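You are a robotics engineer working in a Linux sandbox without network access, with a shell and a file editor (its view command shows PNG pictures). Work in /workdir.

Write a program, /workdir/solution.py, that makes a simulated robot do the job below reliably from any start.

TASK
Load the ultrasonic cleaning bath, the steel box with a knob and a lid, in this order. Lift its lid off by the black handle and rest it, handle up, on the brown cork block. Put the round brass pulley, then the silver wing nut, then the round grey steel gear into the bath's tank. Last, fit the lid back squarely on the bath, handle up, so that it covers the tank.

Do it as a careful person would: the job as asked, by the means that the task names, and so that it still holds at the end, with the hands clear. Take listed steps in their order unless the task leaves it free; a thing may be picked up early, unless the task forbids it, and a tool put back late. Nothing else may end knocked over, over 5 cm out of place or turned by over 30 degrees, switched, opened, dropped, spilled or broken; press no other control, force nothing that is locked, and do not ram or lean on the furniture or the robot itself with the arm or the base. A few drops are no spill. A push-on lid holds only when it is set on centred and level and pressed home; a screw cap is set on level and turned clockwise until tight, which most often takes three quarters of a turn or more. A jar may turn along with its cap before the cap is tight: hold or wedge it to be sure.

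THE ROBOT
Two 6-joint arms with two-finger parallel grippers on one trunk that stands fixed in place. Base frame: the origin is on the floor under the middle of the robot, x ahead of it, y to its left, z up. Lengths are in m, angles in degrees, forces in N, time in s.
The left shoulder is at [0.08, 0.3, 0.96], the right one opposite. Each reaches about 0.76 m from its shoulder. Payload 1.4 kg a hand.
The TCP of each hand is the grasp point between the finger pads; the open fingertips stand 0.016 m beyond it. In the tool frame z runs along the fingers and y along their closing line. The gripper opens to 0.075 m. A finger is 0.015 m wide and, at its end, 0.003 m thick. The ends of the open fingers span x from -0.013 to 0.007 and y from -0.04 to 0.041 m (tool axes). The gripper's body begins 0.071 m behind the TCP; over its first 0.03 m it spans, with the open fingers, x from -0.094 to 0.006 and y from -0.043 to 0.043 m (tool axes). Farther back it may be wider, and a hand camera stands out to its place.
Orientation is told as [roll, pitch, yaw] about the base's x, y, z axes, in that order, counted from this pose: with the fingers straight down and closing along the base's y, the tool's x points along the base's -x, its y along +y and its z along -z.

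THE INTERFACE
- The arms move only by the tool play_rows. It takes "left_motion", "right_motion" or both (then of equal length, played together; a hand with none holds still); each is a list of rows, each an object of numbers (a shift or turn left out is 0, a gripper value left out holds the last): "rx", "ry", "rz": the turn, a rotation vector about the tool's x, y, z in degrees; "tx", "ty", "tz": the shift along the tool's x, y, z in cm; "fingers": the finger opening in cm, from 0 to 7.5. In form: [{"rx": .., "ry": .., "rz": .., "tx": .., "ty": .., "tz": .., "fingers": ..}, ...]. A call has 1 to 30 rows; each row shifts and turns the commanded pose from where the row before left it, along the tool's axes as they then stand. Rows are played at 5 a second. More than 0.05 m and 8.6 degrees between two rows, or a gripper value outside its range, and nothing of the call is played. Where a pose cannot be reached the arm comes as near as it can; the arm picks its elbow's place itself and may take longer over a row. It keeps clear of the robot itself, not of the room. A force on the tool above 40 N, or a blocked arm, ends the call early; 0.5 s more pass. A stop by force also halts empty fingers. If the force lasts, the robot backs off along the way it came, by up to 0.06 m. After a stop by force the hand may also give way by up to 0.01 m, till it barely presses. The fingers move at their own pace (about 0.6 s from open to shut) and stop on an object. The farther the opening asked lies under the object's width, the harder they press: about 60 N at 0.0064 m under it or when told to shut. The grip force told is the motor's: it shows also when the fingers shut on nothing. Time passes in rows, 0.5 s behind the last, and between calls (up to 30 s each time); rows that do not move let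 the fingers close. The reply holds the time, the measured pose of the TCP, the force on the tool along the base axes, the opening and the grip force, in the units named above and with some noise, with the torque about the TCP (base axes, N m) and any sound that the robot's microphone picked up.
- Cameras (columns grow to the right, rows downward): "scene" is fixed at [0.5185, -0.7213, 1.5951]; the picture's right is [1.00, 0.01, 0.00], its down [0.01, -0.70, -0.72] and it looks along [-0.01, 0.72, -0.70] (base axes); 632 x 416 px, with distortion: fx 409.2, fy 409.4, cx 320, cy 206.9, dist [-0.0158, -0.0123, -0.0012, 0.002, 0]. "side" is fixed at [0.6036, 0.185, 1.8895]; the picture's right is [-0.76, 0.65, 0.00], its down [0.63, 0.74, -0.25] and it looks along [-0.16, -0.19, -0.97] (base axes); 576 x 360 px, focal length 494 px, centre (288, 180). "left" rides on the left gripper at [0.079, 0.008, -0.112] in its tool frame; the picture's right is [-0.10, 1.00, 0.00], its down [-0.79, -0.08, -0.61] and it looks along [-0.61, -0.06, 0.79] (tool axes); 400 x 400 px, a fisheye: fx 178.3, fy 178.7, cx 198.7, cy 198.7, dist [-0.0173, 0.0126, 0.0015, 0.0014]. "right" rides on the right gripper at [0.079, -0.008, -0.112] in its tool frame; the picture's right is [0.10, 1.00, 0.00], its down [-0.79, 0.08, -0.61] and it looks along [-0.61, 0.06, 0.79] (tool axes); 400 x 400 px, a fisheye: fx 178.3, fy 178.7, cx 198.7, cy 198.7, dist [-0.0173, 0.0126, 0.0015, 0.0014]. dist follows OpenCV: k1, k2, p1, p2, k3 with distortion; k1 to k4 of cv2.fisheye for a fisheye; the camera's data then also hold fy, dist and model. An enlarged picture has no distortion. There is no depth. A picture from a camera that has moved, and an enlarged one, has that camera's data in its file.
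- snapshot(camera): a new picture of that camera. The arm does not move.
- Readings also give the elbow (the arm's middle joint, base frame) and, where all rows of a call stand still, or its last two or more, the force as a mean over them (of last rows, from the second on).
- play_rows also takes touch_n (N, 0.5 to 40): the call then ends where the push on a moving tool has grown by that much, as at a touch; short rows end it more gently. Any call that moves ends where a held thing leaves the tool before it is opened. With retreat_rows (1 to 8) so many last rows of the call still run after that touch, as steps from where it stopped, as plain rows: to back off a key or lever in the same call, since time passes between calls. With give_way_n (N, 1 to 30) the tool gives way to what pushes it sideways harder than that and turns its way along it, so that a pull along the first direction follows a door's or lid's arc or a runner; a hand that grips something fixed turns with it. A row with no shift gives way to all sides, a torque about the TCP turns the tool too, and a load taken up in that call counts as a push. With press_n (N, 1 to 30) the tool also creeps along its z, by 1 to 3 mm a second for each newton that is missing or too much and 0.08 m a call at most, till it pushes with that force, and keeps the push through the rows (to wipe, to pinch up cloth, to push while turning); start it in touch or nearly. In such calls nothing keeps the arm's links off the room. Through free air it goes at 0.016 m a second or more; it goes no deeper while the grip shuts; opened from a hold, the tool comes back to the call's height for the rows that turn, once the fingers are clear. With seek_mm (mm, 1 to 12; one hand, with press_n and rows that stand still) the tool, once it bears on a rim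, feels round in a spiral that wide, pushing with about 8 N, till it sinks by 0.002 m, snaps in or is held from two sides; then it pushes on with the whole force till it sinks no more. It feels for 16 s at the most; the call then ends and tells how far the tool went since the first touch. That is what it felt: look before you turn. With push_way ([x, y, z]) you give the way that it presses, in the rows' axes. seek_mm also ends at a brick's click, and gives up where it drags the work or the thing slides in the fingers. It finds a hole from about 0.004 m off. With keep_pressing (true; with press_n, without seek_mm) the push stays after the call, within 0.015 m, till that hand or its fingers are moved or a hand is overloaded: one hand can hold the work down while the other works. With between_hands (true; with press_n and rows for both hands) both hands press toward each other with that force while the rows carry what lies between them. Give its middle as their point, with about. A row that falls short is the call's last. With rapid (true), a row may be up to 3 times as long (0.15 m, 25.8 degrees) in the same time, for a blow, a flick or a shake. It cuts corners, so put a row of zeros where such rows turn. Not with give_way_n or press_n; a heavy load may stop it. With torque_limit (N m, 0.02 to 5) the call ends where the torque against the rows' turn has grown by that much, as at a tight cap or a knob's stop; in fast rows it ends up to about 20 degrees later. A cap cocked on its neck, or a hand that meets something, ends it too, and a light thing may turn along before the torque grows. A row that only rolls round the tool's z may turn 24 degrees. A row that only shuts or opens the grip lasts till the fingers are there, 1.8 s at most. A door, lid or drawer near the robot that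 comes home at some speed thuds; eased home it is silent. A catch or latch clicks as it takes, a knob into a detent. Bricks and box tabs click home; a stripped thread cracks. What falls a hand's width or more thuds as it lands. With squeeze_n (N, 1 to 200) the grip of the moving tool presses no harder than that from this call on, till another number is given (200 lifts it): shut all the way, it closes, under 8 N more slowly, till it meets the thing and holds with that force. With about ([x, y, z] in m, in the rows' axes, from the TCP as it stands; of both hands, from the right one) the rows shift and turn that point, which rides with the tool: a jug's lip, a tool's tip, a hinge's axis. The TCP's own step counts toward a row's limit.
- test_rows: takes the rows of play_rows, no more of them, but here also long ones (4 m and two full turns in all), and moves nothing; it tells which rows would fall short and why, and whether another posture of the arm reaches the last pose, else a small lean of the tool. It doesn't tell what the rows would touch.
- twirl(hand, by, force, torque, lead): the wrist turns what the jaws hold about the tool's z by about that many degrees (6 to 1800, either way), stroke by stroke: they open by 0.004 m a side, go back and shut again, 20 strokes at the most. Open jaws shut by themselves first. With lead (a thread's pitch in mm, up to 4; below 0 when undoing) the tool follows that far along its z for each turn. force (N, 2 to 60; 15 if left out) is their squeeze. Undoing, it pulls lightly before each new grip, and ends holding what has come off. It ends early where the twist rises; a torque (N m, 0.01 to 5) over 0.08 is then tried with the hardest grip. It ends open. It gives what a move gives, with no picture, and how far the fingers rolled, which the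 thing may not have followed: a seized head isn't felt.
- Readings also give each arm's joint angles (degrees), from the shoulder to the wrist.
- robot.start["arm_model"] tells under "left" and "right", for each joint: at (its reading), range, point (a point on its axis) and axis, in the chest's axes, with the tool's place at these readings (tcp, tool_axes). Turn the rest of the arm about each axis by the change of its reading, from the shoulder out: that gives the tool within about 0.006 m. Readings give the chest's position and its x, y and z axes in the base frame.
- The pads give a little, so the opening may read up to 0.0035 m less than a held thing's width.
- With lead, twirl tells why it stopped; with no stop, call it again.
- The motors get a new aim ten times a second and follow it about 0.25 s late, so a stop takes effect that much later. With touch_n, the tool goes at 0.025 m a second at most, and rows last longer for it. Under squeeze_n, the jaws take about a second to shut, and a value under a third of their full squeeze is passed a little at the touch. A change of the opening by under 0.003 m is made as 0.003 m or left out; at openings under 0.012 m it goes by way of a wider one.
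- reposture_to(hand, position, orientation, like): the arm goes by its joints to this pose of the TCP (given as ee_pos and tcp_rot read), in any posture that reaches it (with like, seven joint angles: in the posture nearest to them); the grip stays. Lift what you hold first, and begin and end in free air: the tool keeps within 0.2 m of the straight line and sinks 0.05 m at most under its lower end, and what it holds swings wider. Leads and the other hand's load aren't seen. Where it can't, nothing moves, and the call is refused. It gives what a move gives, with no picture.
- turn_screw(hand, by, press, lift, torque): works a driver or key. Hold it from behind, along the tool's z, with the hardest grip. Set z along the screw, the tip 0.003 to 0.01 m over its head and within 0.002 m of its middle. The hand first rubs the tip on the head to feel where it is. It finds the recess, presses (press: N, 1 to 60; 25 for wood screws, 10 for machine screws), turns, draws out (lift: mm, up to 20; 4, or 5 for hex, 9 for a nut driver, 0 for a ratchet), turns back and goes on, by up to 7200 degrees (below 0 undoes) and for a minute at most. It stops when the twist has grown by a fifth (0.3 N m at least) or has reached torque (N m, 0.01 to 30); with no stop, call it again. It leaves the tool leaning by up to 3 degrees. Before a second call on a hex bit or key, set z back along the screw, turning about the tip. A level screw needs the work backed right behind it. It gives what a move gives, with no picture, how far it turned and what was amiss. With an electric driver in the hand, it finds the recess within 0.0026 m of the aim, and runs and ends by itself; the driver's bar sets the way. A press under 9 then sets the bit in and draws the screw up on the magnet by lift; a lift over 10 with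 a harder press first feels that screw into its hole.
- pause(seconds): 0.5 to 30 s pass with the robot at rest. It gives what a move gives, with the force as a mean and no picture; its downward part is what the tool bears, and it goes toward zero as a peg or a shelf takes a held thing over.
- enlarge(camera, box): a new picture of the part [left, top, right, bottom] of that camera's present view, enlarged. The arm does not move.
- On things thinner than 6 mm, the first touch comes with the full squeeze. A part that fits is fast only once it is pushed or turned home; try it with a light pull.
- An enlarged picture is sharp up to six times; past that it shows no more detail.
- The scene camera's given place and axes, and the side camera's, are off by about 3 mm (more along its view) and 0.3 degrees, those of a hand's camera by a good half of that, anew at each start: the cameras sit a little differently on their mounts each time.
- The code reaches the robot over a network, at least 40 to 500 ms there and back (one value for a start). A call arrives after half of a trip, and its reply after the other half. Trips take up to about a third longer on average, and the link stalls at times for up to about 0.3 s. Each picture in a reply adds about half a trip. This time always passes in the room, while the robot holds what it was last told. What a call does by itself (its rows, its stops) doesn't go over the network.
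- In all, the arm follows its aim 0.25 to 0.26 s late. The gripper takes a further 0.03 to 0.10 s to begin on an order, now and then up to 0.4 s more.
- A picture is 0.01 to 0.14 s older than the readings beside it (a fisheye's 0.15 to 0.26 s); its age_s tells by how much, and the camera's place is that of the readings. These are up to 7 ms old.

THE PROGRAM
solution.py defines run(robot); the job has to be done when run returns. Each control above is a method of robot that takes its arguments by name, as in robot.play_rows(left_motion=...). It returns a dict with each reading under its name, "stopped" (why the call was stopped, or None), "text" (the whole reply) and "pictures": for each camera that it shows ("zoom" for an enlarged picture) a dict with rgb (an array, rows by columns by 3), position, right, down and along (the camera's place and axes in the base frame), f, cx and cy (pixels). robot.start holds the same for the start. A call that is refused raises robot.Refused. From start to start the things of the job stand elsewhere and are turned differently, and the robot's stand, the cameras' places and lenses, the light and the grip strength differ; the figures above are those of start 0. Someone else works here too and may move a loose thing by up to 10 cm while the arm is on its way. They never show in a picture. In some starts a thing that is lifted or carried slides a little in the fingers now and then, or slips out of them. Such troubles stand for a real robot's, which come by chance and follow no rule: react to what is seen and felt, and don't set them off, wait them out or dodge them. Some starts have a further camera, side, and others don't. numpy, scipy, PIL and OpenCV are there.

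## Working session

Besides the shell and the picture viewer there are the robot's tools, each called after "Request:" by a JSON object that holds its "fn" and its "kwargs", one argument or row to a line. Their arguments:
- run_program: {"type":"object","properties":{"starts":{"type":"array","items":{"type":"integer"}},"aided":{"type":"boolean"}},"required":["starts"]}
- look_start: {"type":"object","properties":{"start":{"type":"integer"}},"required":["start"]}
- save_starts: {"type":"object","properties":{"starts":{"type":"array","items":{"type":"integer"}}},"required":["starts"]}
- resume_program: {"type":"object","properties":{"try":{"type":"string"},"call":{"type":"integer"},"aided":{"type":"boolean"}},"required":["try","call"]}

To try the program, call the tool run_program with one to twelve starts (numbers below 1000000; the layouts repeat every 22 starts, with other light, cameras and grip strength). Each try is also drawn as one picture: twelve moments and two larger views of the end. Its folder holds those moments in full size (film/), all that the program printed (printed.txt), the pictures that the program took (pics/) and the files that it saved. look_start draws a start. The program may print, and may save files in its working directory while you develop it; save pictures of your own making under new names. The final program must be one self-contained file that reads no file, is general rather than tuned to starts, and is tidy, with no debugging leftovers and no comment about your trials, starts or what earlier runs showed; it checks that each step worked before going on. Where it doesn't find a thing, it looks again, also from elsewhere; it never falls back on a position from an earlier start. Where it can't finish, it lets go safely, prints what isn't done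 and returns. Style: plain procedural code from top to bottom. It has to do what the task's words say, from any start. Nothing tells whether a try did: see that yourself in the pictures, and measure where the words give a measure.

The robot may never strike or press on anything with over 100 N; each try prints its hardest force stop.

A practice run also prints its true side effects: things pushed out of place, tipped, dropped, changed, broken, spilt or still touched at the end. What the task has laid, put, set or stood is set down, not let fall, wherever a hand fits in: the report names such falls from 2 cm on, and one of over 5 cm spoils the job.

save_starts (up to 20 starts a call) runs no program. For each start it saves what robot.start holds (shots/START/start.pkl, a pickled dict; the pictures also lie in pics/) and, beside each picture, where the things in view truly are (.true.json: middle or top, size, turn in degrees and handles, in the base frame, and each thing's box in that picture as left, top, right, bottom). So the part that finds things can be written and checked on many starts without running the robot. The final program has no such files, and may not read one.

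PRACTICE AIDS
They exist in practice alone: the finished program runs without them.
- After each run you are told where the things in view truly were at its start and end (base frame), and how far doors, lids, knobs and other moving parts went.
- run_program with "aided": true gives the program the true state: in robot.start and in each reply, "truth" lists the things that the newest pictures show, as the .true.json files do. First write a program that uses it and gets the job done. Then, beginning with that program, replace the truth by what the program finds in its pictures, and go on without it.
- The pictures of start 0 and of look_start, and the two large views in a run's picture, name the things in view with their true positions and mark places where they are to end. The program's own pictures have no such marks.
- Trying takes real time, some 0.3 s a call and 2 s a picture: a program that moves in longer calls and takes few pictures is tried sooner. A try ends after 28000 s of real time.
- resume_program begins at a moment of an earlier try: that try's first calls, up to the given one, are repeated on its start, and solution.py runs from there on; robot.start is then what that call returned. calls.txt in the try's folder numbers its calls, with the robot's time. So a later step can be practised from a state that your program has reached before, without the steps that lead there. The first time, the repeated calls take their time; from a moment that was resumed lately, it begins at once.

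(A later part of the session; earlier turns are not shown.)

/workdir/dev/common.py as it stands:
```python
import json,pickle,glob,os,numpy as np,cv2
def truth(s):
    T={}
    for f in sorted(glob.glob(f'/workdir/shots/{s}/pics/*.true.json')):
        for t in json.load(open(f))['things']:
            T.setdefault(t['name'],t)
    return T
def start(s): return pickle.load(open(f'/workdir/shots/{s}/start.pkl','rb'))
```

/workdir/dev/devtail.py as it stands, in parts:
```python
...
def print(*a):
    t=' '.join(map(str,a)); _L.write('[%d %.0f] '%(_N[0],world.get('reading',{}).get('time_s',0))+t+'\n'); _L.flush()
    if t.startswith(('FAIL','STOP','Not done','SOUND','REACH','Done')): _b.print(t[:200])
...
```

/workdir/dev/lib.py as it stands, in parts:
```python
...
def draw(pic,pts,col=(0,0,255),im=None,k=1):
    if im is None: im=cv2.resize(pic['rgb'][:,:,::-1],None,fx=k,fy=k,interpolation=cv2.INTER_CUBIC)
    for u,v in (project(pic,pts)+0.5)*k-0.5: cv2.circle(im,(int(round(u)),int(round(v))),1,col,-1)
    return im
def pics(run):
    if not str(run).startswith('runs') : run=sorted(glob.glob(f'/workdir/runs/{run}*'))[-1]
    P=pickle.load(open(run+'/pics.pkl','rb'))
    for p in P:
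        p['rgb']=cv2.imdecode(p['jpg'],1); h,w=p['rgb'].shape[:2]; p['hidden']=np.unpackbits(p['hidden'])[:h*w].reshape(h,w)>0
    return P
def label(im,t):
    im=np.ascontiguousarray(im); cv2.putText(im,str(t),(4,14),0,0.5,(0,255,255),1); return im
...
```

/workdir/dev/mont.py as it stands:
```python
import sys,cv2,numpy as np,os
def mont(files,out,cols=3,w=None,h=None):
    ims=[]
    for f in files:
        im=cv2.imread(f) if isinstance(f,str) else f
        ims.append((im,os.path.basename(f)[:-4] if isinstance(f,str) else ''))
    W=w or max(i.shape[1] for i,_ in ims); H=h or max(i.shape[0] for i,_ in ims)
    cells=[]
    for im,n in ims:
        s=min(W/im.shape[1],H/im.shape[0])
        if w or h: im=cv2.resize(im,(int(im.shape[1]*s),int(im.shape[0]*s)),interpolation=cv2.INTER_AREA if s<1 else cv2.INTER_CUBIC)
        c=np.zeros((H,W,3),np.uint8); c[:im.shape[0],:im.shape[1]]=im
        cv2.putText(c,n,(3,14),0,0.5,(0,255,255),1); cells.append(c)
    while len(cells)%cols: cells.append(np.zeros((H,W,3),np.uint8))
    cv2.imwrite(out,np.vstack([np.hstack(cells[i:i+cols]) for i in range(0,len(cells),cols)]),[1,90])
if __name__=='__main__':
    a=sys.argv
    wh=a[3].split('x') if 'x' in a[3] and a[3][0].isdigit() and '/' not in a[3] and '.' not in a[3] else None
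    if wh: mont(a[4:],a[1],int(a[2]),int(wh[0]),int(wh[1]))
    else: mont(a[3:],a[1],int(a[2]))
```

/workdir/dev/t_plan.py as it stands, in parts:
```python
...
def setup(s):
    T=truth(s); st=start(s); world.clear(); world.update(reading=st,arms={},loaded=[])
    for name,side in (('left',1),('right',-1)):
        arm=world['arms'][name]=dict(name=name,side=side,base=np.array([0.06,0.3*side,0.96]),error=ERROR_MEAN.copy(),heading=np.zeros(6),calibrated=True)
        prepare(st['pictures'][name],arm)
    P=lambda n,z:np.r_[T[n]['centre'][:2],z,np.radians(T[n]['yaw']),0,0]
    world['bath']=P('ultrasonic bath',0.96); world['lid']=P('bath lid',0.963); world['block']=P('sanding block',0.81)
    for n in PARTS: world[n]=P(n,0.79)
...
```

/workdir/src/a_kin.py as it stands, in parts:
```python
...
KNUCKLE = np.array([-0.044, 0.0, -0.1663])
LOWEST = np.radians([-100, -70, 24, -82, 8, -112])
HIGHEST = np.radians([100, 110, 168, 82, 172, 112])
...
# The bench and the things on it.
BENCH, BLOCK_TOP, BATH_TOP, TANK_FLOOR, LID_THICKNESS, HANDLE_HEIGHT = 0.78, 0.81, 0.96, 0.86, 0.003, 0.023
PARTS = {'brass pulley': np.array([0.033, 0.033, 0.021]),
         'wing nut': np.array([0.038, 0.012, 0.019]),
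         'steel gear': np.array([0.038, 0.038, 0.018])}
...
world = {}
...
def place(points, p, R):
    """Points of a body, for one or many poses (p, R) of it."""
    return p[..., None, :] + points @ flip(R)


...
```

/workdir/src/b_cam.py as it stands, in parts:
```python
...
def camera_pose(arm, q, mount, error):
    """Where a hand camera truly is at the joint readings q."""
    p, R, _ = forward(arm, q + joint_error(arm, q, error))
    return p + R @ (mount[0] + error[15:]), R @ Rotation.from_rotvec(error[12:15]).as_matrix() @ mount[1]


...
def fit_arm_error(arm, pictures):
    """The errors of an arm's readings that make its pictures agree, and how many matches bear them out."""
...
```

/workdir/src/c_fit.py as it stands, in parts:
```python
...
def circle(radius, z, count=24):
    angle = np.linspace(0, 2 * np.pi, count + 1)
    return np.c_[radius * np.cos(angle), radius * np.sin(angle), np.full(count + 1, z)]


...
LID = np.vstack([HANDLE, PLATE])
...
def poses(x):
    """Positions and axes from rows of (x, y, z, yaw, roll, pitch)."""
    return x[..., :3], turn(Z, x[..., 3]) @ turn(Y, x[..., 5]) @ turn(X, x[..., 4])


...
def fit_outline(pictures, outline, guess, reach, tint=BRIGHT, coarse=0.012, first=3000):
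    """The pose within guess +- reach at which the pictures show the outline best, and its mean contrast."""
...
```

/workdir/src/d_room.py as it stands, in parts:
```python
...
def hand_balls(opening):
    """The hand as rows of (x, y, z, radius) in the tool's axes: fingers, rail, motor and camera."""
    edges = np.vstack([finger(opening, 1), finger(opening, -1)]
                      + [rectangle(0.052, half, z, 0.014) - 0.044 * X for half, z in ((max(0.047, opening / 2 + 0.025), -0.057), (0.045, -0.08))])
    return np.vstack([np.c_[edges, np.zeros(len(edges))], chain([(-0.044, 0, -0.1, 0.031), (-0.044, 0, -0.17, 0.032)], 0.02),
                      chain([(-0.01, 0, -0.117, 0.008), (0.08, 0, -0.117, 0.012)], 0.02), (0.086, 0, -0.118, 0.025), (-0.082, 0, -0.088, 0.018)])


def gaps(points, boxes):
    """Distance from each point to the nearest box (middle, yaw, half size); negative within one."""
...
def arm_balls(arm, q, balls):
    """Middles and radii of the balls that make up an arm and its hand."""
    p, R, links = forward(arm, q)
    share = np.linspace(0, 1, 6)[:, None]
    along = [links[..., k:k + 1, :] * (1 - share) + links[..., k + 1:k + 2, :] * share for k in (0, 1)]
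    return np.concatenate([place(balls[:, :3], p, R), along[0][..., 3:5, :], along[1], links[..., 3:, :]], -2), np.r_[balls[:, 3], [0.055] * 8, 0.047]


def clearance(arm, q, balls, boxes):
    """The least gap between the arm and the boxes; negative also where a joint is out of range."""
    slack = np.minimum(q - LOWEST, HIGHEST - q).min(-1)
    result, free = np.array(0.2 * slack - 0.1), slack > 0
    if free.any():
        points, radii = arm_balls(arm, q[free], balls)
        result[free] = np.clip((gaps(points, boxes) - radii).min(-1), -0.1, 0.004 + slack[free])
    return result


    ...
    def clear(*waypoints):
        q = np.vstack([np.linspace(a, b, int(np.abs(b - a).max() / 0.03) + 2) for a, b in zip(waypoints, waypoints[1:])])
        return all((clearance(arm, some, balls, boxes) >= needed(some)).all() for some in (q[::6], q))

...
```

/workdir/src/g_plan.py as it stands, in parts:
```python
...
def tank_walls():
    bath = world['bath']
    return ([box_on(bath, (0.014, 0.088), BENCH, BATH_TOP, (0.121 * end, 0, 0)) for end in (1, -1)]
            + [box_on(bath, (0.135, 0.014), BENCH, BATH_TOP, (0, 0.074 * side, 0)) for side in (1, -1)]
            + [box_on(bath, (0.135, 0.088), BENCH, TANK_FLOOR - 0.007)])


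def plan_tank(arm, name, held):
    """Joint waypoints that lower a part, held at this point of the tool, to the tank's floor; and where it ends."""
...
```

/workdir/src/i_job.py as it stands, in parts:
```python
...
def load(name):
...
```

```bash
cd /workdir && sed -n 1,60p runs/010*/calls.txt | cut -c1-260; cat shots/3/pics/000_scene.true.json | python3 -c "
import json,sys
d=json.load(sys.stdin)
d=d if isinstance(d,list) else d.get('things',d)
for t in d: print({k:v for k,v in t.items() if k!='box'})" | cut -c1-330
```

```text
1 0.3 s snapshot
2 2.3 s snapshot
3 7.6 s play_rows
4 11.9 s play_rows
5 12.3 s enlarge
6 19.8 s play_rows
7 22.4 s play_rows
8 22.8 s snapshot
9 27.2 s play_rows
10 27.6 s snapshot
11 32.0 s play_rows
12 32.5 s snapshot
13 35.3 s play_rows
14 35.7 s snapshot
15 42.9 s play_rows
16 44.0 s play_rows
17 44.5 s snapshot
18 47.9 s play_rows
19 48.3 s snapshot
20 52.3 s play_rows
21 52.8 s snapshot
22 56.2 s play_rows
23 56.6 s snapshot
24 59.6 s enlarge
25 60.3 s enlarge
26 64.5 s play_rows
27 65.0 s snapshot
28 67.4 s play_rows
29 74.4 s play_rows
30 77.9 s play_rows
31 79.7 s play_rows
32 81.4 s play_rows
33 81.9 s snapshot
34 84.9 s play_rows
35 87.1 s play_rows
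36 89.0 s play_rows
37 90.8 s play_rows
38 92.5 s play_rows
39 94.7 s play_rows
40 96.4 s play_rows
41 97.8 s play_rows
42 100.2 s play_rows
43 102.3 s play_rows
44 102.8 s snapshot
45 110.0 s play_rows
46 112.5 s play_rows
47 114.7 s play_rows
48 115.1 s snapshot
49 119.3 s play_rows
50 121.0 s play_rows
51 121.5 s snapshot
52 124.1 s play_rows
53 126.6 s play_rows
54 128.6 s play_rows
55 131.3 s play_rows
56 132.7 s play_rows
57 135.7 s play_rows
58 140.6 s play_rows
59 141.0 s snapshot
60 147.0 s play_rows
{'name': 'bath lid', 'centre': [0.54, -0.04, 0.976], 'size': [0.262, 0.168, 0.031], 'yaw': -90.0, 'tilt': 0, 'foot_top_z': [0.96, 0.991], 'handles': [[0.54, -0.04, 0.986]]}
{'name': 'sanding block', 'centre': [0.495, 0.188, 0.795], 'size': [0.11, 0.062, 0.03], 'yaw': -79.0, 'tilt': 0, 'foot_top_z': [0.78, 0.81]}
{'name': 'brass pulley', 'centre': [0.552, -0.378, 0.79], 'size': [0.033, 0.033, 0.021], 'yaw': 32.0, 'tilt': 0, 'foot_top_z': [0.78, 0.801]}
{'name': 'wing nut', 'centre': [0.493, -0.28, 0.79], 'size': [0.038, 0.012, 0.019], 'yaw': -11.0, 'tilt': 0, 'foot_top_z': [0.78, 0.799]}
{'name': 'steel gear', 'centre': [0.484, -0.378, 0.789], 'size': [0.038, 0.038, 0.018], 'yaw': 103.0, 'tilt': 0, 'foot_top_z': [0.78, 0.798]}
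{'name': 'ultrasonic bath', 'centre': [0.552, -0.04, 0.87], 'size': [0.27, 0.176, 0.18], 'yaw': -90.0, 'tilt': 0, 'foot_top_z': [0.78, 0.96]}
{'name': 'ultrasonic bath power button', 'centre': [0.462, -0.135, 0.806], 'handles': [[0.46, -0.135, 0.806]], 'moves': 'slides', 'axis': [1.0, 0.0, 0.0], 'now': -0.0, 'shut_open': [0.0, 0.002]}
{'name': 'ultrasonic bath timer knob', 'centre': [0.456, -0.074, 0.812], 'handles': [[0.454, -0.074, 0.812]], 'moves': 'turns', 'axis': [1.0, 0.0, 0.0], 'pivot': [0.464, -0.074, 0.812], 'now': 0.0, 'shut_open': [0.0, 270.0]}
{'name': 'large screwdriver', 'centre': [0.544, 0.543, 0.792], 'size': [0.15, 0.025, 0.023], 'yaw': -112.0, 'tilt': 0, 'foot_top_z': [0.78, 0.803]}
{'name': 'bath plug', 'centre': [0.652, -0.194, 0.8], 'size': [0.034, 0.036, 0.041], 'yaw': -85.0, 'tilt': 5, 'foot_top_z': [0.779, 0.822]}
{'name': 't-handle key', 'centre': [0.595, 0.485, 0.784], 'size': [0.1, 0.06, 0.013], 'yaw': -35.0, 'tilt': 3, 'foot_top_z': [0.775, 0.793]}
{'name': 'bath cord', 'centre': [0.646, -0.145, 0.794], 'corners': [[0.651, -0.073, 0.796], [0.64, -0.07, 0.801], [0.616, -0.197, 0.813], [0.652, -0.19, 0.789]], 'top_z': 0.814}
{'name': 'digital scale tare button', 'centre': [0.709, -0.33, 0.799], 'handles': [[0.709, -0.33, 0.801]], 'moves': 'slides', 'axis': [0.0, 0.0, -1.0], 'now': -0.0, 'shut_open': [0.0, 0.002]}
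{'name': 'sheet offcut', 'centre': [0.696, 0.405, 0.781], 'size': [0.042, 0.049, 0.003], 'yaw': -90.0, 'tilt': 0, 'foot_top_z': [0.78, 0.783]}
{'name': 'small screwdriver', 'centre': [0.539, 0.606, 0.786], 'size': [0.088, 0.012, 0.012], 'yaw': -128.0, 'tilt': 0, 'foot_top_z': [0.78, 0.792]}
{'name': 'black lever', 'centre': [0.605, 0.552, 0.787], 'size': [0.09, 0.013, 0.013], 'yaw': -162.0, 'tilt': 0, 'foot_top_z': [0.78, 0.793]}
```

```bash
cd /workdir && cat > /tmp/a.py <<'E'
exec(open('/workdir/dev/lib.py').read())
P=pics('010')
for p in P:
    if 'joints' in p and p['camera']=='left': print(p['call'],np.degrees(p['joints']))
E
python3 /tmp/a.py; cat runs/010*/printed.txt | head -30
```

```text
8 [ 45.4   0.9 138.8 -57.   88.4 -90.7]
10 [ 50.4  35.   43.3  62.9 109.  -83.9]
12 [  3.9  -9.2  99.8  11.9  40.3 -69.3]
14 [ 39.1 -20.   95.1  26.5  93.3 -61.6]
17 [ 50.1  42.2  32.9  64.3 135.3  86.8]
19 [ 46.    4.8 106.7  -6.1 132.3  89.6]
21 [15.5 26.7 62.3 51.7 70.1 94.5]
23 [ -6.1 -13.2 133.8   8.8  52.1  98. ]
27 [ -1.   13.7 102.8  34.3  90.4 105.6]
33 [ 26.   47.2  30.4  64.4  50.1 -57.8]
44 [ 27.9  52.2  30.   62.   50.6 -55.7]
48 [ 21.7  -0.1 105.   23.8 112.3  10.1]
51 [ 21.6  14.6 131.  -17.5 111.8  10. ]
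59 [-0.3 37.6 62.1 55.2 72.6 59.6]
210 [-1.4 35.5 64.7 49.4 73.4 57. ]
213 [ 24.8   9.1 126.3  -5.6 114.8  10.8]
221 [ 22.3   3.9 100.7  24.1 113.3   8.5]
226 [ 27.9  53.   28.6  62.7  52.  -56. ]
229 [ 28.   46.   42.9  50.3  52.4 -56.2]
STOP stopped in row 6 (left hand): the force on the tool passed its limit at 40 N (the readings are from after the stop); the commanded pose is now the measured one
STOP stopped in row 3 (left hand): the force on the tool passed its limit at 40 N (the readings are from after the stop); the commanded pose is now the measured one
```

```bash
cd /workdir && sed -i 's/LOWEST = np.radians(\[-100, -70, 24,/LOWEST = np.radians([-100, -70, 36,/; s/0.78, 0.81, 0.96, 0.86,/0.78, 0.81, 0.96, 0.84,/' src/a_kin.py && (python3 dev/t_plan.py lid $(seq 0 21) > /tmp/lid.txt 2>&1 & python3 dev/t_plan.py tank $(seq 0 21) > /tmp/tank.txt 2>&1; wait); cat /tmp/lid.txt | paste - - - - | cut -c1-200; cat /tmp/tank.txt | cut -c1-200
```

```text
0	  lid plan left 6.2 [23.9 48.7 93.5] [-26.4  -7.9]	  lid plan left 9.1 [ 23.5  48.7 -90.7] [0. 0.]	  1.3s
1	  lid plan left 13.0 [11.5 48.7 93.7] [0.4 0.9]	  lid plan left 13.2 [ 11.4  48.7 -85.9] [ 0. -0.]	  1.4s
2	  lid plan left 8.8 [20.  48.7 97.6] [ 4. 13.]	  lid plan left 10.2 [ 19.8  48.7 -81.1] [-0. -0.]	  1.3s
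3	  lid plan left 11.3 [15.9 48.7 89.7] [-3.1 -0.7]	  lid plan left 11.7 [ 15.6  48.7 -55. ] [0. 0.]	  1.5s
4	  lid plan left 12.4 [15.6 48.7  5.6] [-0.4  0.6]	  lid plan left 12.4 [ 15.6  48.7 -21.8] [0. 0.]	  1.3s
5	  lid plan left 18.6 [-0.  48.7 -1.7] [0.2 0.8]	  lid plan left 18.7 [ -0.   46.9 -16.4] [0. 0.]	  1.3s
6	  lid plan left 10.0 [21.9 37.2 48.6] [ 0.2 -0.1]	  lid plan left 10.1 [-21.6 -22.8 -93.3] [-0. -0.]	  1.4s
7	  lid plan left 16.1 [ 4.3 38.5 75. ] [-0.6  0.1]	  lid plan left 16.3 [  4.1  34.6 -12.2] [-0.  0.]	  1.7s
8	  lid plan left 15.5 [ 4.6 27.1 91.8] [2.2 4. ]	  lid plan left 16.1 [   4.1   33.4 -123. ] [-0.  0.]	  1.8s
9	  lid plan left 6.8 [35.7 48.7  2.1] [0.6 1. ]	  lid plan left 6.9 [35.7 48.7 -5.6] [-0. -0.]	  1.5s
10	  lid plan left 8.4 [25.6 48.2 90.7] [ 1.7 -0.5]	  lid plan left 8.7 [  25.2   48.7 -110.7] [ 0. -0.]	  1.4s
11	  lid plan left 11.3 [  9.7  34.8 106.6] [23.1  7. ]	  lid plan left 13.7 [   9.7   36.9 -120.7] [ 0. -0.]	  1.7s
12	  lid plan left 10.7 [11.6 48.7 93. ] [-20.2  12.6]	  lid plan left 13.2 [  11.4   48.7 -106.5] [-0. -0.]	  1.5s
13	  lid plan left 9.2 [23.7 48.7 75.7] [0.6 0.2]	  lid plan left 9.3 [  23.5   48.7 -126.1] [-0.  0.]	  1.3s
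14	  lid plan left 9.6 [23.7 48.7 16.1] [-0.3  0.7]	  lid plan left 9.8 [ 23.5  48.7 -25.4] [-0. -0.]	  1.5s
15	  lid plan left 11.8 [15.6 48.7 58.7] [-0.6  2.1]	  lid plan left 12.0 [ 15.6  48.7 -20.2] [-0.  0.]	  1.4s
16	  lid plan left 10.4 [21.7 48.7  3.3] [-0.2 -0.1]	  lid plan left 10.4 [21.7 48.7 60.2] [-0.  0.]	  1.3s
17	  lid plan left 9.7 [23.7 48.4  9.4] [ 0.3 -0.4]	  lid plan left 9.8 [ 23.5  48.7 -62.4] [0. 0.]	  1.3s
18	  lid plan left 12.4 [15.8 48.6  0.7] [-0.1 -0.2]	  lid plan left 12.5 [15.6 48.7 22.6] [ 0. -0.]	  1.4s
19	  lid plan left 10.9 [20.  48.7  5. ] [-0.4 -0.5]	  lid plan left 11.2 [19.4 48.7 30.6] [ 0. -0.]	  1.1s
20	  lid plan left 10.3 [21.9 48.7  9.6] [0.  0.5]	  lid plan left 10.4 [ 21.7  48.7 -55.1] [-0.  0.]	  1.1s
21	  lid plan left 9.0 [15.7 48.7 89.1] [-26.4   3.3]	  lid plan left 11.7 [ 15.6  48.7 -37.3] [-0.  0.]	  1.3s
0
  tank plan right [-7.8  0.5 10.3 -8.8] [158.9 -11.2  54.5] [-67.4  28.   12.2] [20. 13.  8.  8.  8.  7.  7.]
  tank plan right [ 5.8 -0.1 -8.1 -8.9] [  1.4  27.2 -18.7] [-23.6  26.6  11.2] [22. 15.  9.  7.  4.  4.  3.]
  tank plan right [-6.3  0.1  6.4 -8.9] [160.3 -11.   54.4] [-68.9  25.6  12.4] [18. 12.  8.  8.  7.  7.  7.]
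  tank plan left [  2.2   0.6   3.5 -10. ] [178.9 -21.7 -29.7] [51.9 12.7 10.4] [27. 16.  5. -0. -1.  1.  1.]
Traceback (most recent call last):
  File "/workdir/dev/t_plan.py", line 24, in <module>
    world['loaded'].append(pl[1])
                           ~~^^^
TypeError: 'NoneType' object is not subscriptable
```

```bash
cd /workdir && cat > /tmp/a.py <<'E'
exec(open('/workdir/dev/lib.py').read())
st=start(0)
am=st['arm_model']
print(am.keys())
for j in am['left']['joints'] if 'joints' in am['left'] else am['left']: print(j)
for s in range(22):
    T=truth(s); print(s,'bath',T['ultrasonic bath']['centre'][:2],T['ultrasonic bath']['yaw'],'block',T['sanding block']['centre'][:2],[T[n]['centre'][:2] for n in PARTS])
E
python3 /tmp/a.py | cut -c1-200
```

```text
dict_keys(['left', 'right'])
at
range
point
axis
slides
tcp
tool_axes
0 bath [0.602, 0.01] -90.0 block [0.541, 0.22] [[0.63, -0.264], [0.533, -0.197], [0.606, -0.343]]
1 bath [0.552, 0.01] -90.0 block [0.508, 0.255] [[0.551, -0.342], [0.54, -0.291], [0.617, -0.321]]
2 bath [0.535, -0.033] -104.0 block [0.47, 0.201] [[0.64, -0.331], [0.499, -0.375], [0.471, -0.218]]
3 bath [0.552, -0.04] -90.0 block [0.495, 0.188] [[0.552, -0.378], [0.493, -0.28], [0.484, -0.378]]
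4 bath [0.552, -0.04] -90.0 block [0.512, 0.255] [[0.62, -0.31], [0.503, -0.311], [0.563, -0.33]]
5 bath [0.512, 0.08] 177.0 block [0.463, 0.355] [[0.634, -0.351], [0.47, -0.168], [0.527, -0.247]]
6 bath [0.602, 0.21] -90.0 block [0.568, 0.536] [[0.626, -0.115], [0.474, 0.139], [0.631, 0.019]]
7 bath [0.402, 0.21] -90.0 block [0.372, 0.49] [[0.483, -0.201], [0.319, 0.05], [0.479, -0.082]]
8 bath [0.402, 0.21] -90.0 block [0.306, 0.438] [[0.487, -0.007], [0.271, 0.017], [0.383, 0.023]]
9 bath [0.607, -0.08] -94.0 block [0.525, 0.236] [[0.565, -0.373], [0.506, -0.422], [0.502, -0.349]]
10 bath [0.53, -0.143] -90.0 block [0.477, 0.118] [[0.578, -0.484], [0.421, -0.32], [0.507, -0.39]]
11 bath [0.502, 0.21] -90.0 block [0.386, 0.413] [[0.488, -0.1], [0.38, 0.101], [0.453, 0.028]]
12 bath [0.552, 0.01] -90.0 block [0.473, 0.219] [[0.583, -0.264], [0.441, -0.308], [0.534, -0.335]]
13 bath [0.602, 0.01] -90.0 block [0.569, 0.275] [[0.7, -0.286], [0.476, -0.247], [0.536, -0.275]]
14 bath [0.602, 0.01] -90.0 block [0.509, 0.331] [[0.69, -0.24], [0.478, -0.253], [0.576, -0.299]]
15 bath [0.552, -0.04] -90.0 block [0.523, 0.247] [[0.64, -0.375], [0.424, -0.199], [0.459, -0.352]]
16 bath [0.552, -0.09] -90.0 block [0.457, 0.199] [[0.621, -0.494], [0.505, -0.285], [0.53, -0.442]]
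17 bath [0.602, 0.01] -90.0 block [0.562, 0.303] [[0.693, -0.209], [0.548, -0.309], [0.696, -0.313]]
18 bath [0.552, -0.04] -90.0 block [0.462, 0.263] [[0.505, -0.345], [0.422, -0.147], [0.516, -0.265]]
19 bath [0.583, -0.017] -87.0 block [0.511, 0.286] [[0.576, -0.337], [0.479, -0.208], [0.574, -0.397]]
20 bath [0.552, -0.09] -90.0 block [0.492, 0.238] [[0.573, -0.425], [0.524, -0.374], [0.424, -0.356]]
21 bath [0.552, -0.04] -90.0 block [0.464, 0.165] [[0.612, -0.366], [0.441, -0.383], [0.427, -0.285]]
```

```bash
cd /workdir && cat > /tmp/a.py <<'E'
exec(open('/workdir/dev/lib.py').read())
st=start(0)
am=st['arm_model']
print(am['left']['range'],am['left']['slides'])
E
python3 /tmp/a.py | cut -c1-300; ls runs/004_start0/pics | head -30; ls dev/*.jpg dev/*.png 2>/dev/null
```

```text
[[-148.0, 173.0], [-88.0, 118.0], [0.0, 0.0], [2.0, 175.0], [-88.0, 88.0], [2.0, 178.0], [-118.0, 118.0]] [False, False, False, False, False, False, False]
000_left.json
000_left.png
000_right.json
000_right.png
000_scene.json
000_scene.png
000_side.json
000_side.png
015_zoom.json
015_zoom.png
016_zoom.json
016_zoom.png
017_zoom.json
017_zoom.png
018_zoom.json
018_zoom.png
019_zoom.json
019_zoom.png
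020_zoom.json
020_zoom.png
021_zoom.json
021_zoom.png
022_zoom.json
022_zoom.png
023_left.json
023_left.png
dev/m_scene0.jpg
dev/m_scene1.jpg
dev/m_side0.jpg
dev/m_side1.jpg
dev/o.jpg
dev/o2.jpg
dev/o_007_start1.jpg
dev/o_007_start3.jpg
dev/o_007_start4.jpg
```

```bash
cd /workdir && python3 - <<'E'
import re
f='src/d_room.py'; s=open(f).read()
s=s.replace("""    result, free = np.array(0.2 * slack - 0.1), slack > 0
""","""    result, free = np.array(0.2 * slack - 0.1), slack > -0.02
""").replace("0.004 + slack[free])","0.012 + 0.5 * slack[free])")
open(f,'w').write(s)
E
sed -i 's/LOWEST = np.radians(\[-100, -70, 36,/LOWEST = np.radians([-100, -70, 34,/' src/a_kin.py
cat > dev/t_tank.py <<'E'
import sys
exec(open('/workdir/dev/t_plan.py').read().split("if __name__")[0])
_p=print
for s in map(int,sys.argv[1:]):
    setup(s); del world['lid']; out=[]
    def print(*a): out.append(a)
    for an in ('right','left'):
        a=world['arms'][an]; world['loaded']=[]; row=[]
        for n in PARTS:
            out.clear(); pl=plan_tank(a,n,np.array([-0.0045,0,0.009]))
            if pl: world['loaded'].append(pl[1])
            row.append('%-34s'%('-' if not out else '%s s%2.0f c%2.0f l%3.0f %3.0f'%('ok' if pl else 'NO',out[0][4][2],out[0][5].min(),*out[0][3][1:])))
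        _p(s,an[0],*row,flush=True)
E
(python3 dev/t_tank.py $(seq 0 10) > /tmp/t1.txt 2>&1 & python3 dev/t_tank.py $(seq 11 21) > /tmp/t2.txt 2>&1; wait); cat /tmp/t1.txt /tmp/t2.txt | tr -s ' '
```

```text
0 r ok s14 c 7 l-13 54 ok s13 c 4 l 28 -16 ok s12 c 6 l-11 53 
0 l ok s10 c 7 l 11 53 ok s12 c 6 l-26 -14 ok s12 c 7 l 10 53 
1 r ok s12 c 9 l -4 52 ok s16 c12 l-22 -0 ok s12 c 9 l-21 -1 
1 l ok s11 c11 l 18 0 ok s11 c10 l 1 52 ok s12 c 9 l 18 -0 
2 r ok s 8 c12 l -6 2 ok s11 c10 l -3 52 ok s10 c10 l-13 -0 
2 l ok s 8 c11 l-17 -12 ok s 9 c11 l-19 -16 ok s12 c 9 l 21 -2 
3 r ok s11 c11 l-14 1 ok s 7 c11 l 5 -16 ok s11 c 9 l -2 52 
3 l ok s11 c10 l 8 52 ok s12 c 8 l 11 53 ok s16 c 7 l 25 2 
4 r ok s 7 c11 l-15 -3 ok s 6 c10 l 7 -16 ok s10 c 9 l -3 51 
4 l ok s12 c10 l 7 53 ok s12 c10 l 6 52 ok s10 c 9 l 6 52 
5 r ok s10 c10 l 0 52 ok s11 c10 l 8 52 ok s15 c 8 l 20 5 
5 l ok s 7 c12 l -0 -1 ok s10 c12 l-15 -2 ok s 7 c11 l 6 -1 
6 r NO s-1 c-11 l-39 54 NO s-2 c-11 l 41 -32 NO s-1 c-11 l-33 62 
6 l ok s 7 c11 l-11 -21 ok s 7 c12 l-14 -15 ok s 9 c10 l 13 -0 
7 r ok s12 c 9 l -5 53 ok s11 c 9 l-11 52 ok s12 c 6 l -7 52 
7 l ok s 4 c12 l -2 -12 ok s 5 c12 l -1 -8 ok s 6 c11 l 4 -11 
8 r ok s13 c10 l -9 53 ok s11 c 9 l -5 52 ok s12 c 8 l -5 52 
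8 l ok s 4 c12 l -0 -7 ok s 6 c12 l -4 -14 ok s 9 c11 l 6 -8 
9 r ok s10 c 9 l 22 -7 ok s11 c10 l -9 52 ok s14 c 8 l-23 0 
9 l NO s-1 c-11 l 37 57 NO s-1 c-10 l-20 -44 NO s 1 c-12 l 46 37 
10 r ok s 5 c12 l -0 -7 ok s 8 c13 l 5 -13 ok s 6 c11 l -7 -10 
10 l NO s15 c-3 l-21 25 NO s 7 c-105 l-30 -18 NO s14 c-104 l-18 26 
11 r NO s-2 c-13 l-39 -51 NO s-1 c-12 l-48 -43 NO s12 c-8 l-19 36 
11 l ok s 5 c12 l -2 -4 ok s 5 c12 l -3 -9 ok s 6 c11 l 6 -10 
12 r ok s12 c 9 l -4 52 ok s16 c12 l-22 -0 ok s12 c 9 l-21 -1 
12 l ok s11 c11 l 18 0 ok s11 c10 l 1 52 ok s12 c 9 l 18 -0 
13 r ok s12 c 3 l-12 54 ok s12 c 4 l 25 -21 NO s16 c 2 l-28 9 
13 l ok s 5 c 4 l-22 -19 ok s12 c 8 l 14 53 ok s12 c 2 l 27 4 
14 r ok s12 c 7 l-11 53 ok s10 c 4 l 24 -22 NO s12 c-104 l 29 -10 
14 l ok s 8 c 3 l-22 -23 ok s12 c 8 l 9 53 ok s12 c 7 l 11 53 
15 r ok s 7 c11 l-15 -3 ok s 6 c10 l 7 -16 ok s10 c 9 l -3 51 
15 l ok s12 c10 l 7 53 ok s12 c10 l 6 52 ok s10 c 9 l 6 52 
16 r ok s 4 c12 l 3 -12 ok s 8 c12 l-16 -15 ok s 6 c10 l 4 -20 
16 l NO s11 c-1 l-28 -10 ok s15 c 8 l 12 54 NO s 8 c-2 l-28 -13 
17 r ok s 7 c 2 l 24 -22 ok s13 c 7 l-12 53 ok s12 c 2 l 29 -10 
17 l ok s12 c 8 l 13 53 ok s 6 c 5 l-23 -18 NO s13 c 3 l 26 4 
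18 r ok s 7 c11 l-14 -3 ok s 7 c11 l 5 -17 ok s10 c 9 l -2 51 
18 l ok s13 c10 l 9 53 ok s17 c 8 l 24 3 ok s15 c 6 l 22 4 
19 r ok s11 c 9 l 23 -8 ok s12 c 9 l -7 52 ok s16 c 8 l-24 2 
19 l ok s11 c 8 l 12 53 ok s12 c 8 l 10 53 ok s12 c 8 l 8 53 
20 r ok s 4 c12 l 4 -9 ok s 7 c12 l-15 -15 ok s 9 c10 l 2 -21 
20 l ok s12 c 7 l 12 54 NO s 8 c 1 l-28 -14 NO s 9 c-1 l-28 -12 
21 r ok s 7 c11 l-17 -5 ok s 6 c10 l 3 -21 ok s11 c 9 l -3 51 
21 l ok s 9 c 9 l 10 52 ok s20 c10 l 26 2 ok s11 c 9 l 5 52 
```

```bash
cd /workdir && cat > /tmp/a.py <<'E'
import sys
exec(open('/workdir/dev/t_plan.py').read().split("if __name__")[0])
setup(13); del world['lid']; a=world['arms']['right']
for n in PARTS:
  held=np.array([-0.0045,0,0.009])
  pl=plan_tank(a,n,held)
  if not pl: continue
  size=PARTS[n]
  balls = np.vstack([hand_balls(size[1] + 0.006), np.c_[circle(size[0] / 2 - 0.008, 0, 8) + held, np.full(9, 0.008)]])
  for k in (12,8):
    q=pl[0][k]; pts,r=arm_balls(a,q,balls); print(n,k,np.degrees(q))
    for bi,b in enumerate(tank_walls()):
        g=gaps(pts,[b])-r; i=g.argmin(); print('  wall',bi,round(g[i]*1000),i,balls[i]*1000 if i<len(balls) else 'link')
E
python3 /tmp/a.py; ls runs/010*/film | head -20
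```

```text
  tank plan right [ 5.8  0.5  9.  -9.7] [162.2 -13.2  54.2] [-74.   27.9  13.6] [19. 11.  9.  8.  8.  7.  7.]
brass pulley 12 [ 29.   69.9  35.6  24.3  62.7 -37. ]
  wall 0 8 129 [  86.    0. -118.   25.]
  wall 1 7 17 [-90.   46.5 -46.    0. ]
  wall 2 9 36 [-12.  -22.5  16.    0. ]
  wall 3 7 120 [ -44.     0.  -135.    31.5]
  wall 4 7 129 [  86.    0. -118.   25.]
brass pulley 8 [ 28.7  66.1  35.6  25.6  61.3 -36.2]
  wall 0 8 129 [  86.    0. -118.   25.]
  wall 1 16 8 [-12.   22.5  16.    0. ]
  wall 2 9 34 [  4.  -22.5  16.    0. ]
  wall 3 12 89 [-18.  45. -80.   0.]
  wall 4 42 129 [  86.    0. -118.   25.]
  tank plan right [ 7.2  0.3  9.7 -8.9] [159.8 -11.2  53.3] [-71.8  27.4  13.3] [16.  7.  9.  8.  8.  8.  7.]
wing nut 12 [ 29.1  70.5  34.   26.1  64.2 -34.3]
  wall 0 8 129 [  86.    0. -118.   25.]
  wall 1 10 17 [-90.  36. -46.   0.]
  wall 2 11 73 [-70. -47. -57.   0.]
  wall 3 7 120 [ -44.     0.  -135.    31.5]
  wall 4 8 129 [  86.    0. -118.   25.]
wing nut 8 [ 29.3  63.4  41.5  21.   65.  -33.5]
  wall 0 9 129 [  86.    0. -118.   25.]
  wall 1 19 134 [-12.3   7.8   9.    8. ]
  wall 2 13 137 [ -4.5 -11.    9.    8. ]
  wall 3 8 129 [  86.    0. -118.   25.]
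  wall 4 41 129 [  86.    0. -118.   25.]
  tank plan right [ 4.7  0.1  8.9 -8.9] [161.1 -12.   53.6] [-72.   27.   12.8] [15.  9.  9.  9.  8.  7.  6.]
steel gear 12 [ 29.   70.1  35.3  25.1  63.4 -35.7]
  wall 0 7 129 [  86.    0. -118.   25.]
  wall 1 7 17 [-90.  49. -46.   0.]
  wall 2 6 44 [-80.  -46.5 -41.5   0. ]
  wall 3 6 120 [ -44.     0.  -135.    31.5]
  wall 4 6 129 [  86.    0. -118.   25.]
steel gear 8 [ 28.5  65.6  37.   24.6  60.8 -34.3]
  wall 0 8 129 [  86.    0. -118.   25.]
  wall 1 16 8 [-12.  25.  16.   0.]
  wall 2 8 36 [-12. -25.  16.   0.]
  wall 3 11 87 [  8.  45. -80.   0.]
  wall 4 39 129 [  86.    0. -118.   25.]
00_0s.png
01_27s.png
02_56s.png
03_85s.png
04_110s.png
05_147s.png
06_188s.png
07_244s.png
08_305s.png
09_379s.png
10_475s.png
11_583s.png
```

View /workdir/runs/010_start3/film.png

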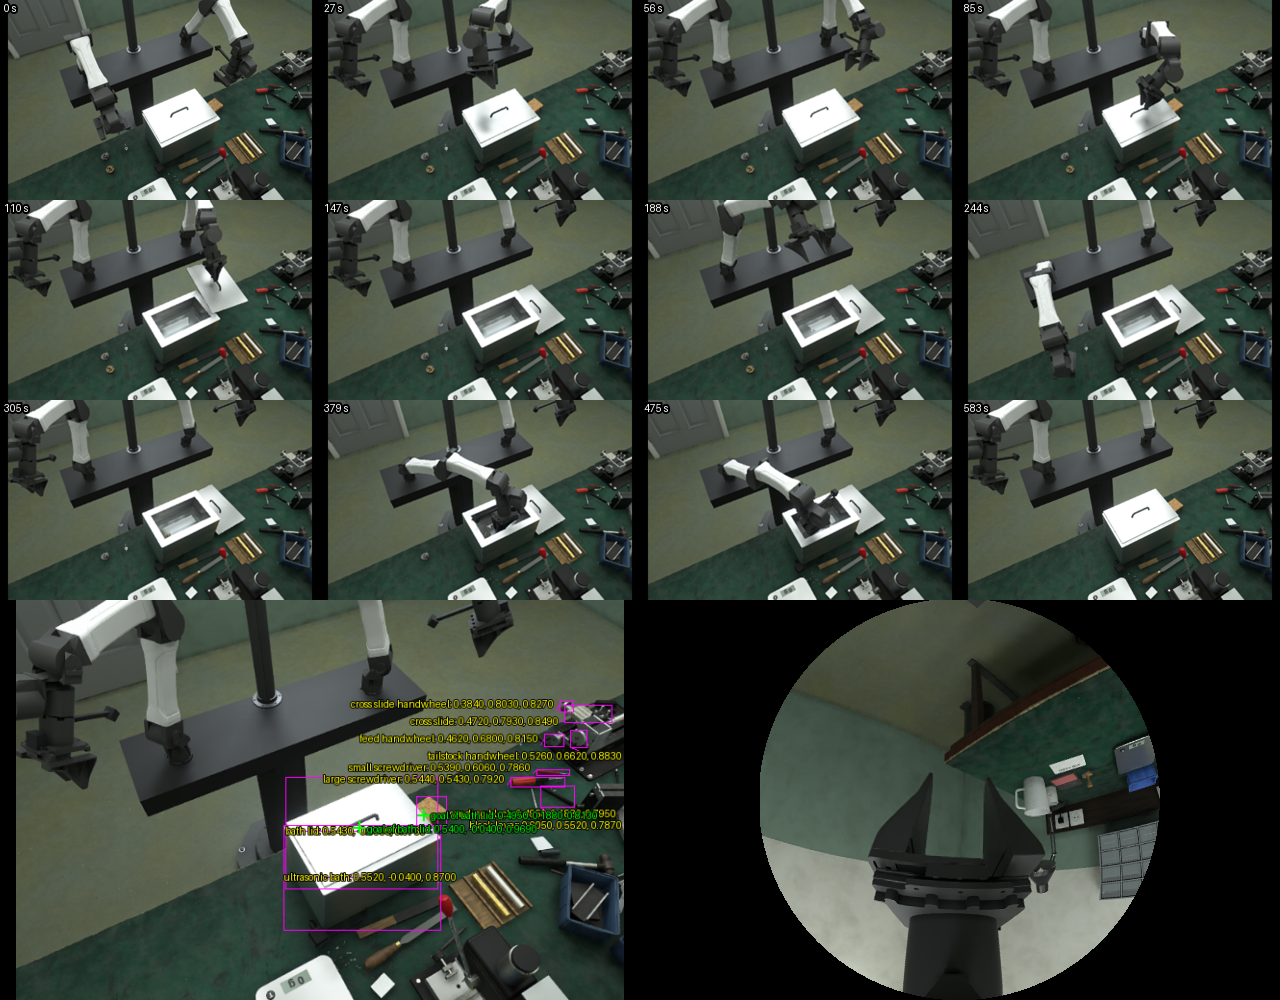

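```bash
cd /workdir && cat > /tmp/a.py <<'E'
exec(open('/workdir/dev/t_plan.py').read().split("if __name__")[0])
setup(3); a=world['arms']['left']
P=pics('010'); C=[p for p in P if p['camera']=='left' and p['call']<=23]; N=[p for p in P if p['call'] in (27,33)]
lid=C[0]['things']['lid']; print(lid*1000)
for rep in range(3):
    a['base']=np.array([0.06,0.3,0.96])
    a['error'],m=fit_arm_error(a,C)
    for p in C+N: p['position'],p['axes']=camera_pose(a,p['joints'],a['mount'],a['error'])
    seen,score=fit_outline(C,LID,lid,[0.045,0.045,0.03,0.06,0,0])
    print(m,np.degrees(a['error'][:15]),a['error'][15:]*1000,(seen-lid)*1000,score)
ims=[]
for p in C+N[1:]:
    s,sc=fit_outline([p],LID,seen,[0.02,0.02,0,0.06,0,0]); print(p['call'],(s-seen)*1000,sc)
    ims.append(label(draw(p,place(LID[:,:3],*poses(seen))),p['call']))
mont(ims,'/workdir/dev/o.jpg',3,400,400)
E
python3 /tmp/a.py
```

```text
[  542.9   -43.2   963.  -1571.2     0.      0. ]
538 [ 0.  -0.3  0.4  5.5 -0.5  2.8  0.   1.7  1.7  2.   4.3  0.  -0.   0.2  0. ] [ 0.6 -1.3 -1.1] [-27.4   2.9  -0.3   4.1   0.    0. ] 0.33882485534042805
538 [ 0.  -0.3  0.4  5.5 -0.5  2.8  0.   1.7  1.7  2.   4.3  0.  -0.   0.2  0. ] [ 0.6 -1.3 -1.1] [-27.3   2.9  -0.3   3.8   0.    0. ] 0.3387022413421003
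538 [ 0.  -0.3  0.4  5.5 -0.5  2.8  0.   1.7  1.7  2.   4.3  0.  -0.   0.2  0. ] [ 0.6 -1.3 -1.1] [-27.9   3.3  -0.    1.7   0.    0. ] 0.3391847943725948
8 [-0.4 -2.5  0.  -9.3  0.   0. ] 0.27591884552450663
10 [ 0.1 -0.1  0.   0.8  0.   0. ] 0.3699620893933442
12 [-0.5  9.4  0.   3.3  0.   0. ] 0.3338755963802663
14 [ -1.4   3.9   0.  -24.5   0.    0. ] 0.3408185577234661
17 [ 0.7 -1.5  0.   6.   0.   0. ] 0.37795148384400523
19 [1.1 1.7 0.  0.7 0.  0. ] 0.35727968191111137
21 [ 0.8  1.9  0.  14.3  0.   0. ] 0.355294462117376
23 [ -0.4  -1.    0.  -11.7   0.    0. ] 0.3387403815187956
33 [  9.4 -10.9   0.    5.7   0.    0. ] 0.22467577912508396
```

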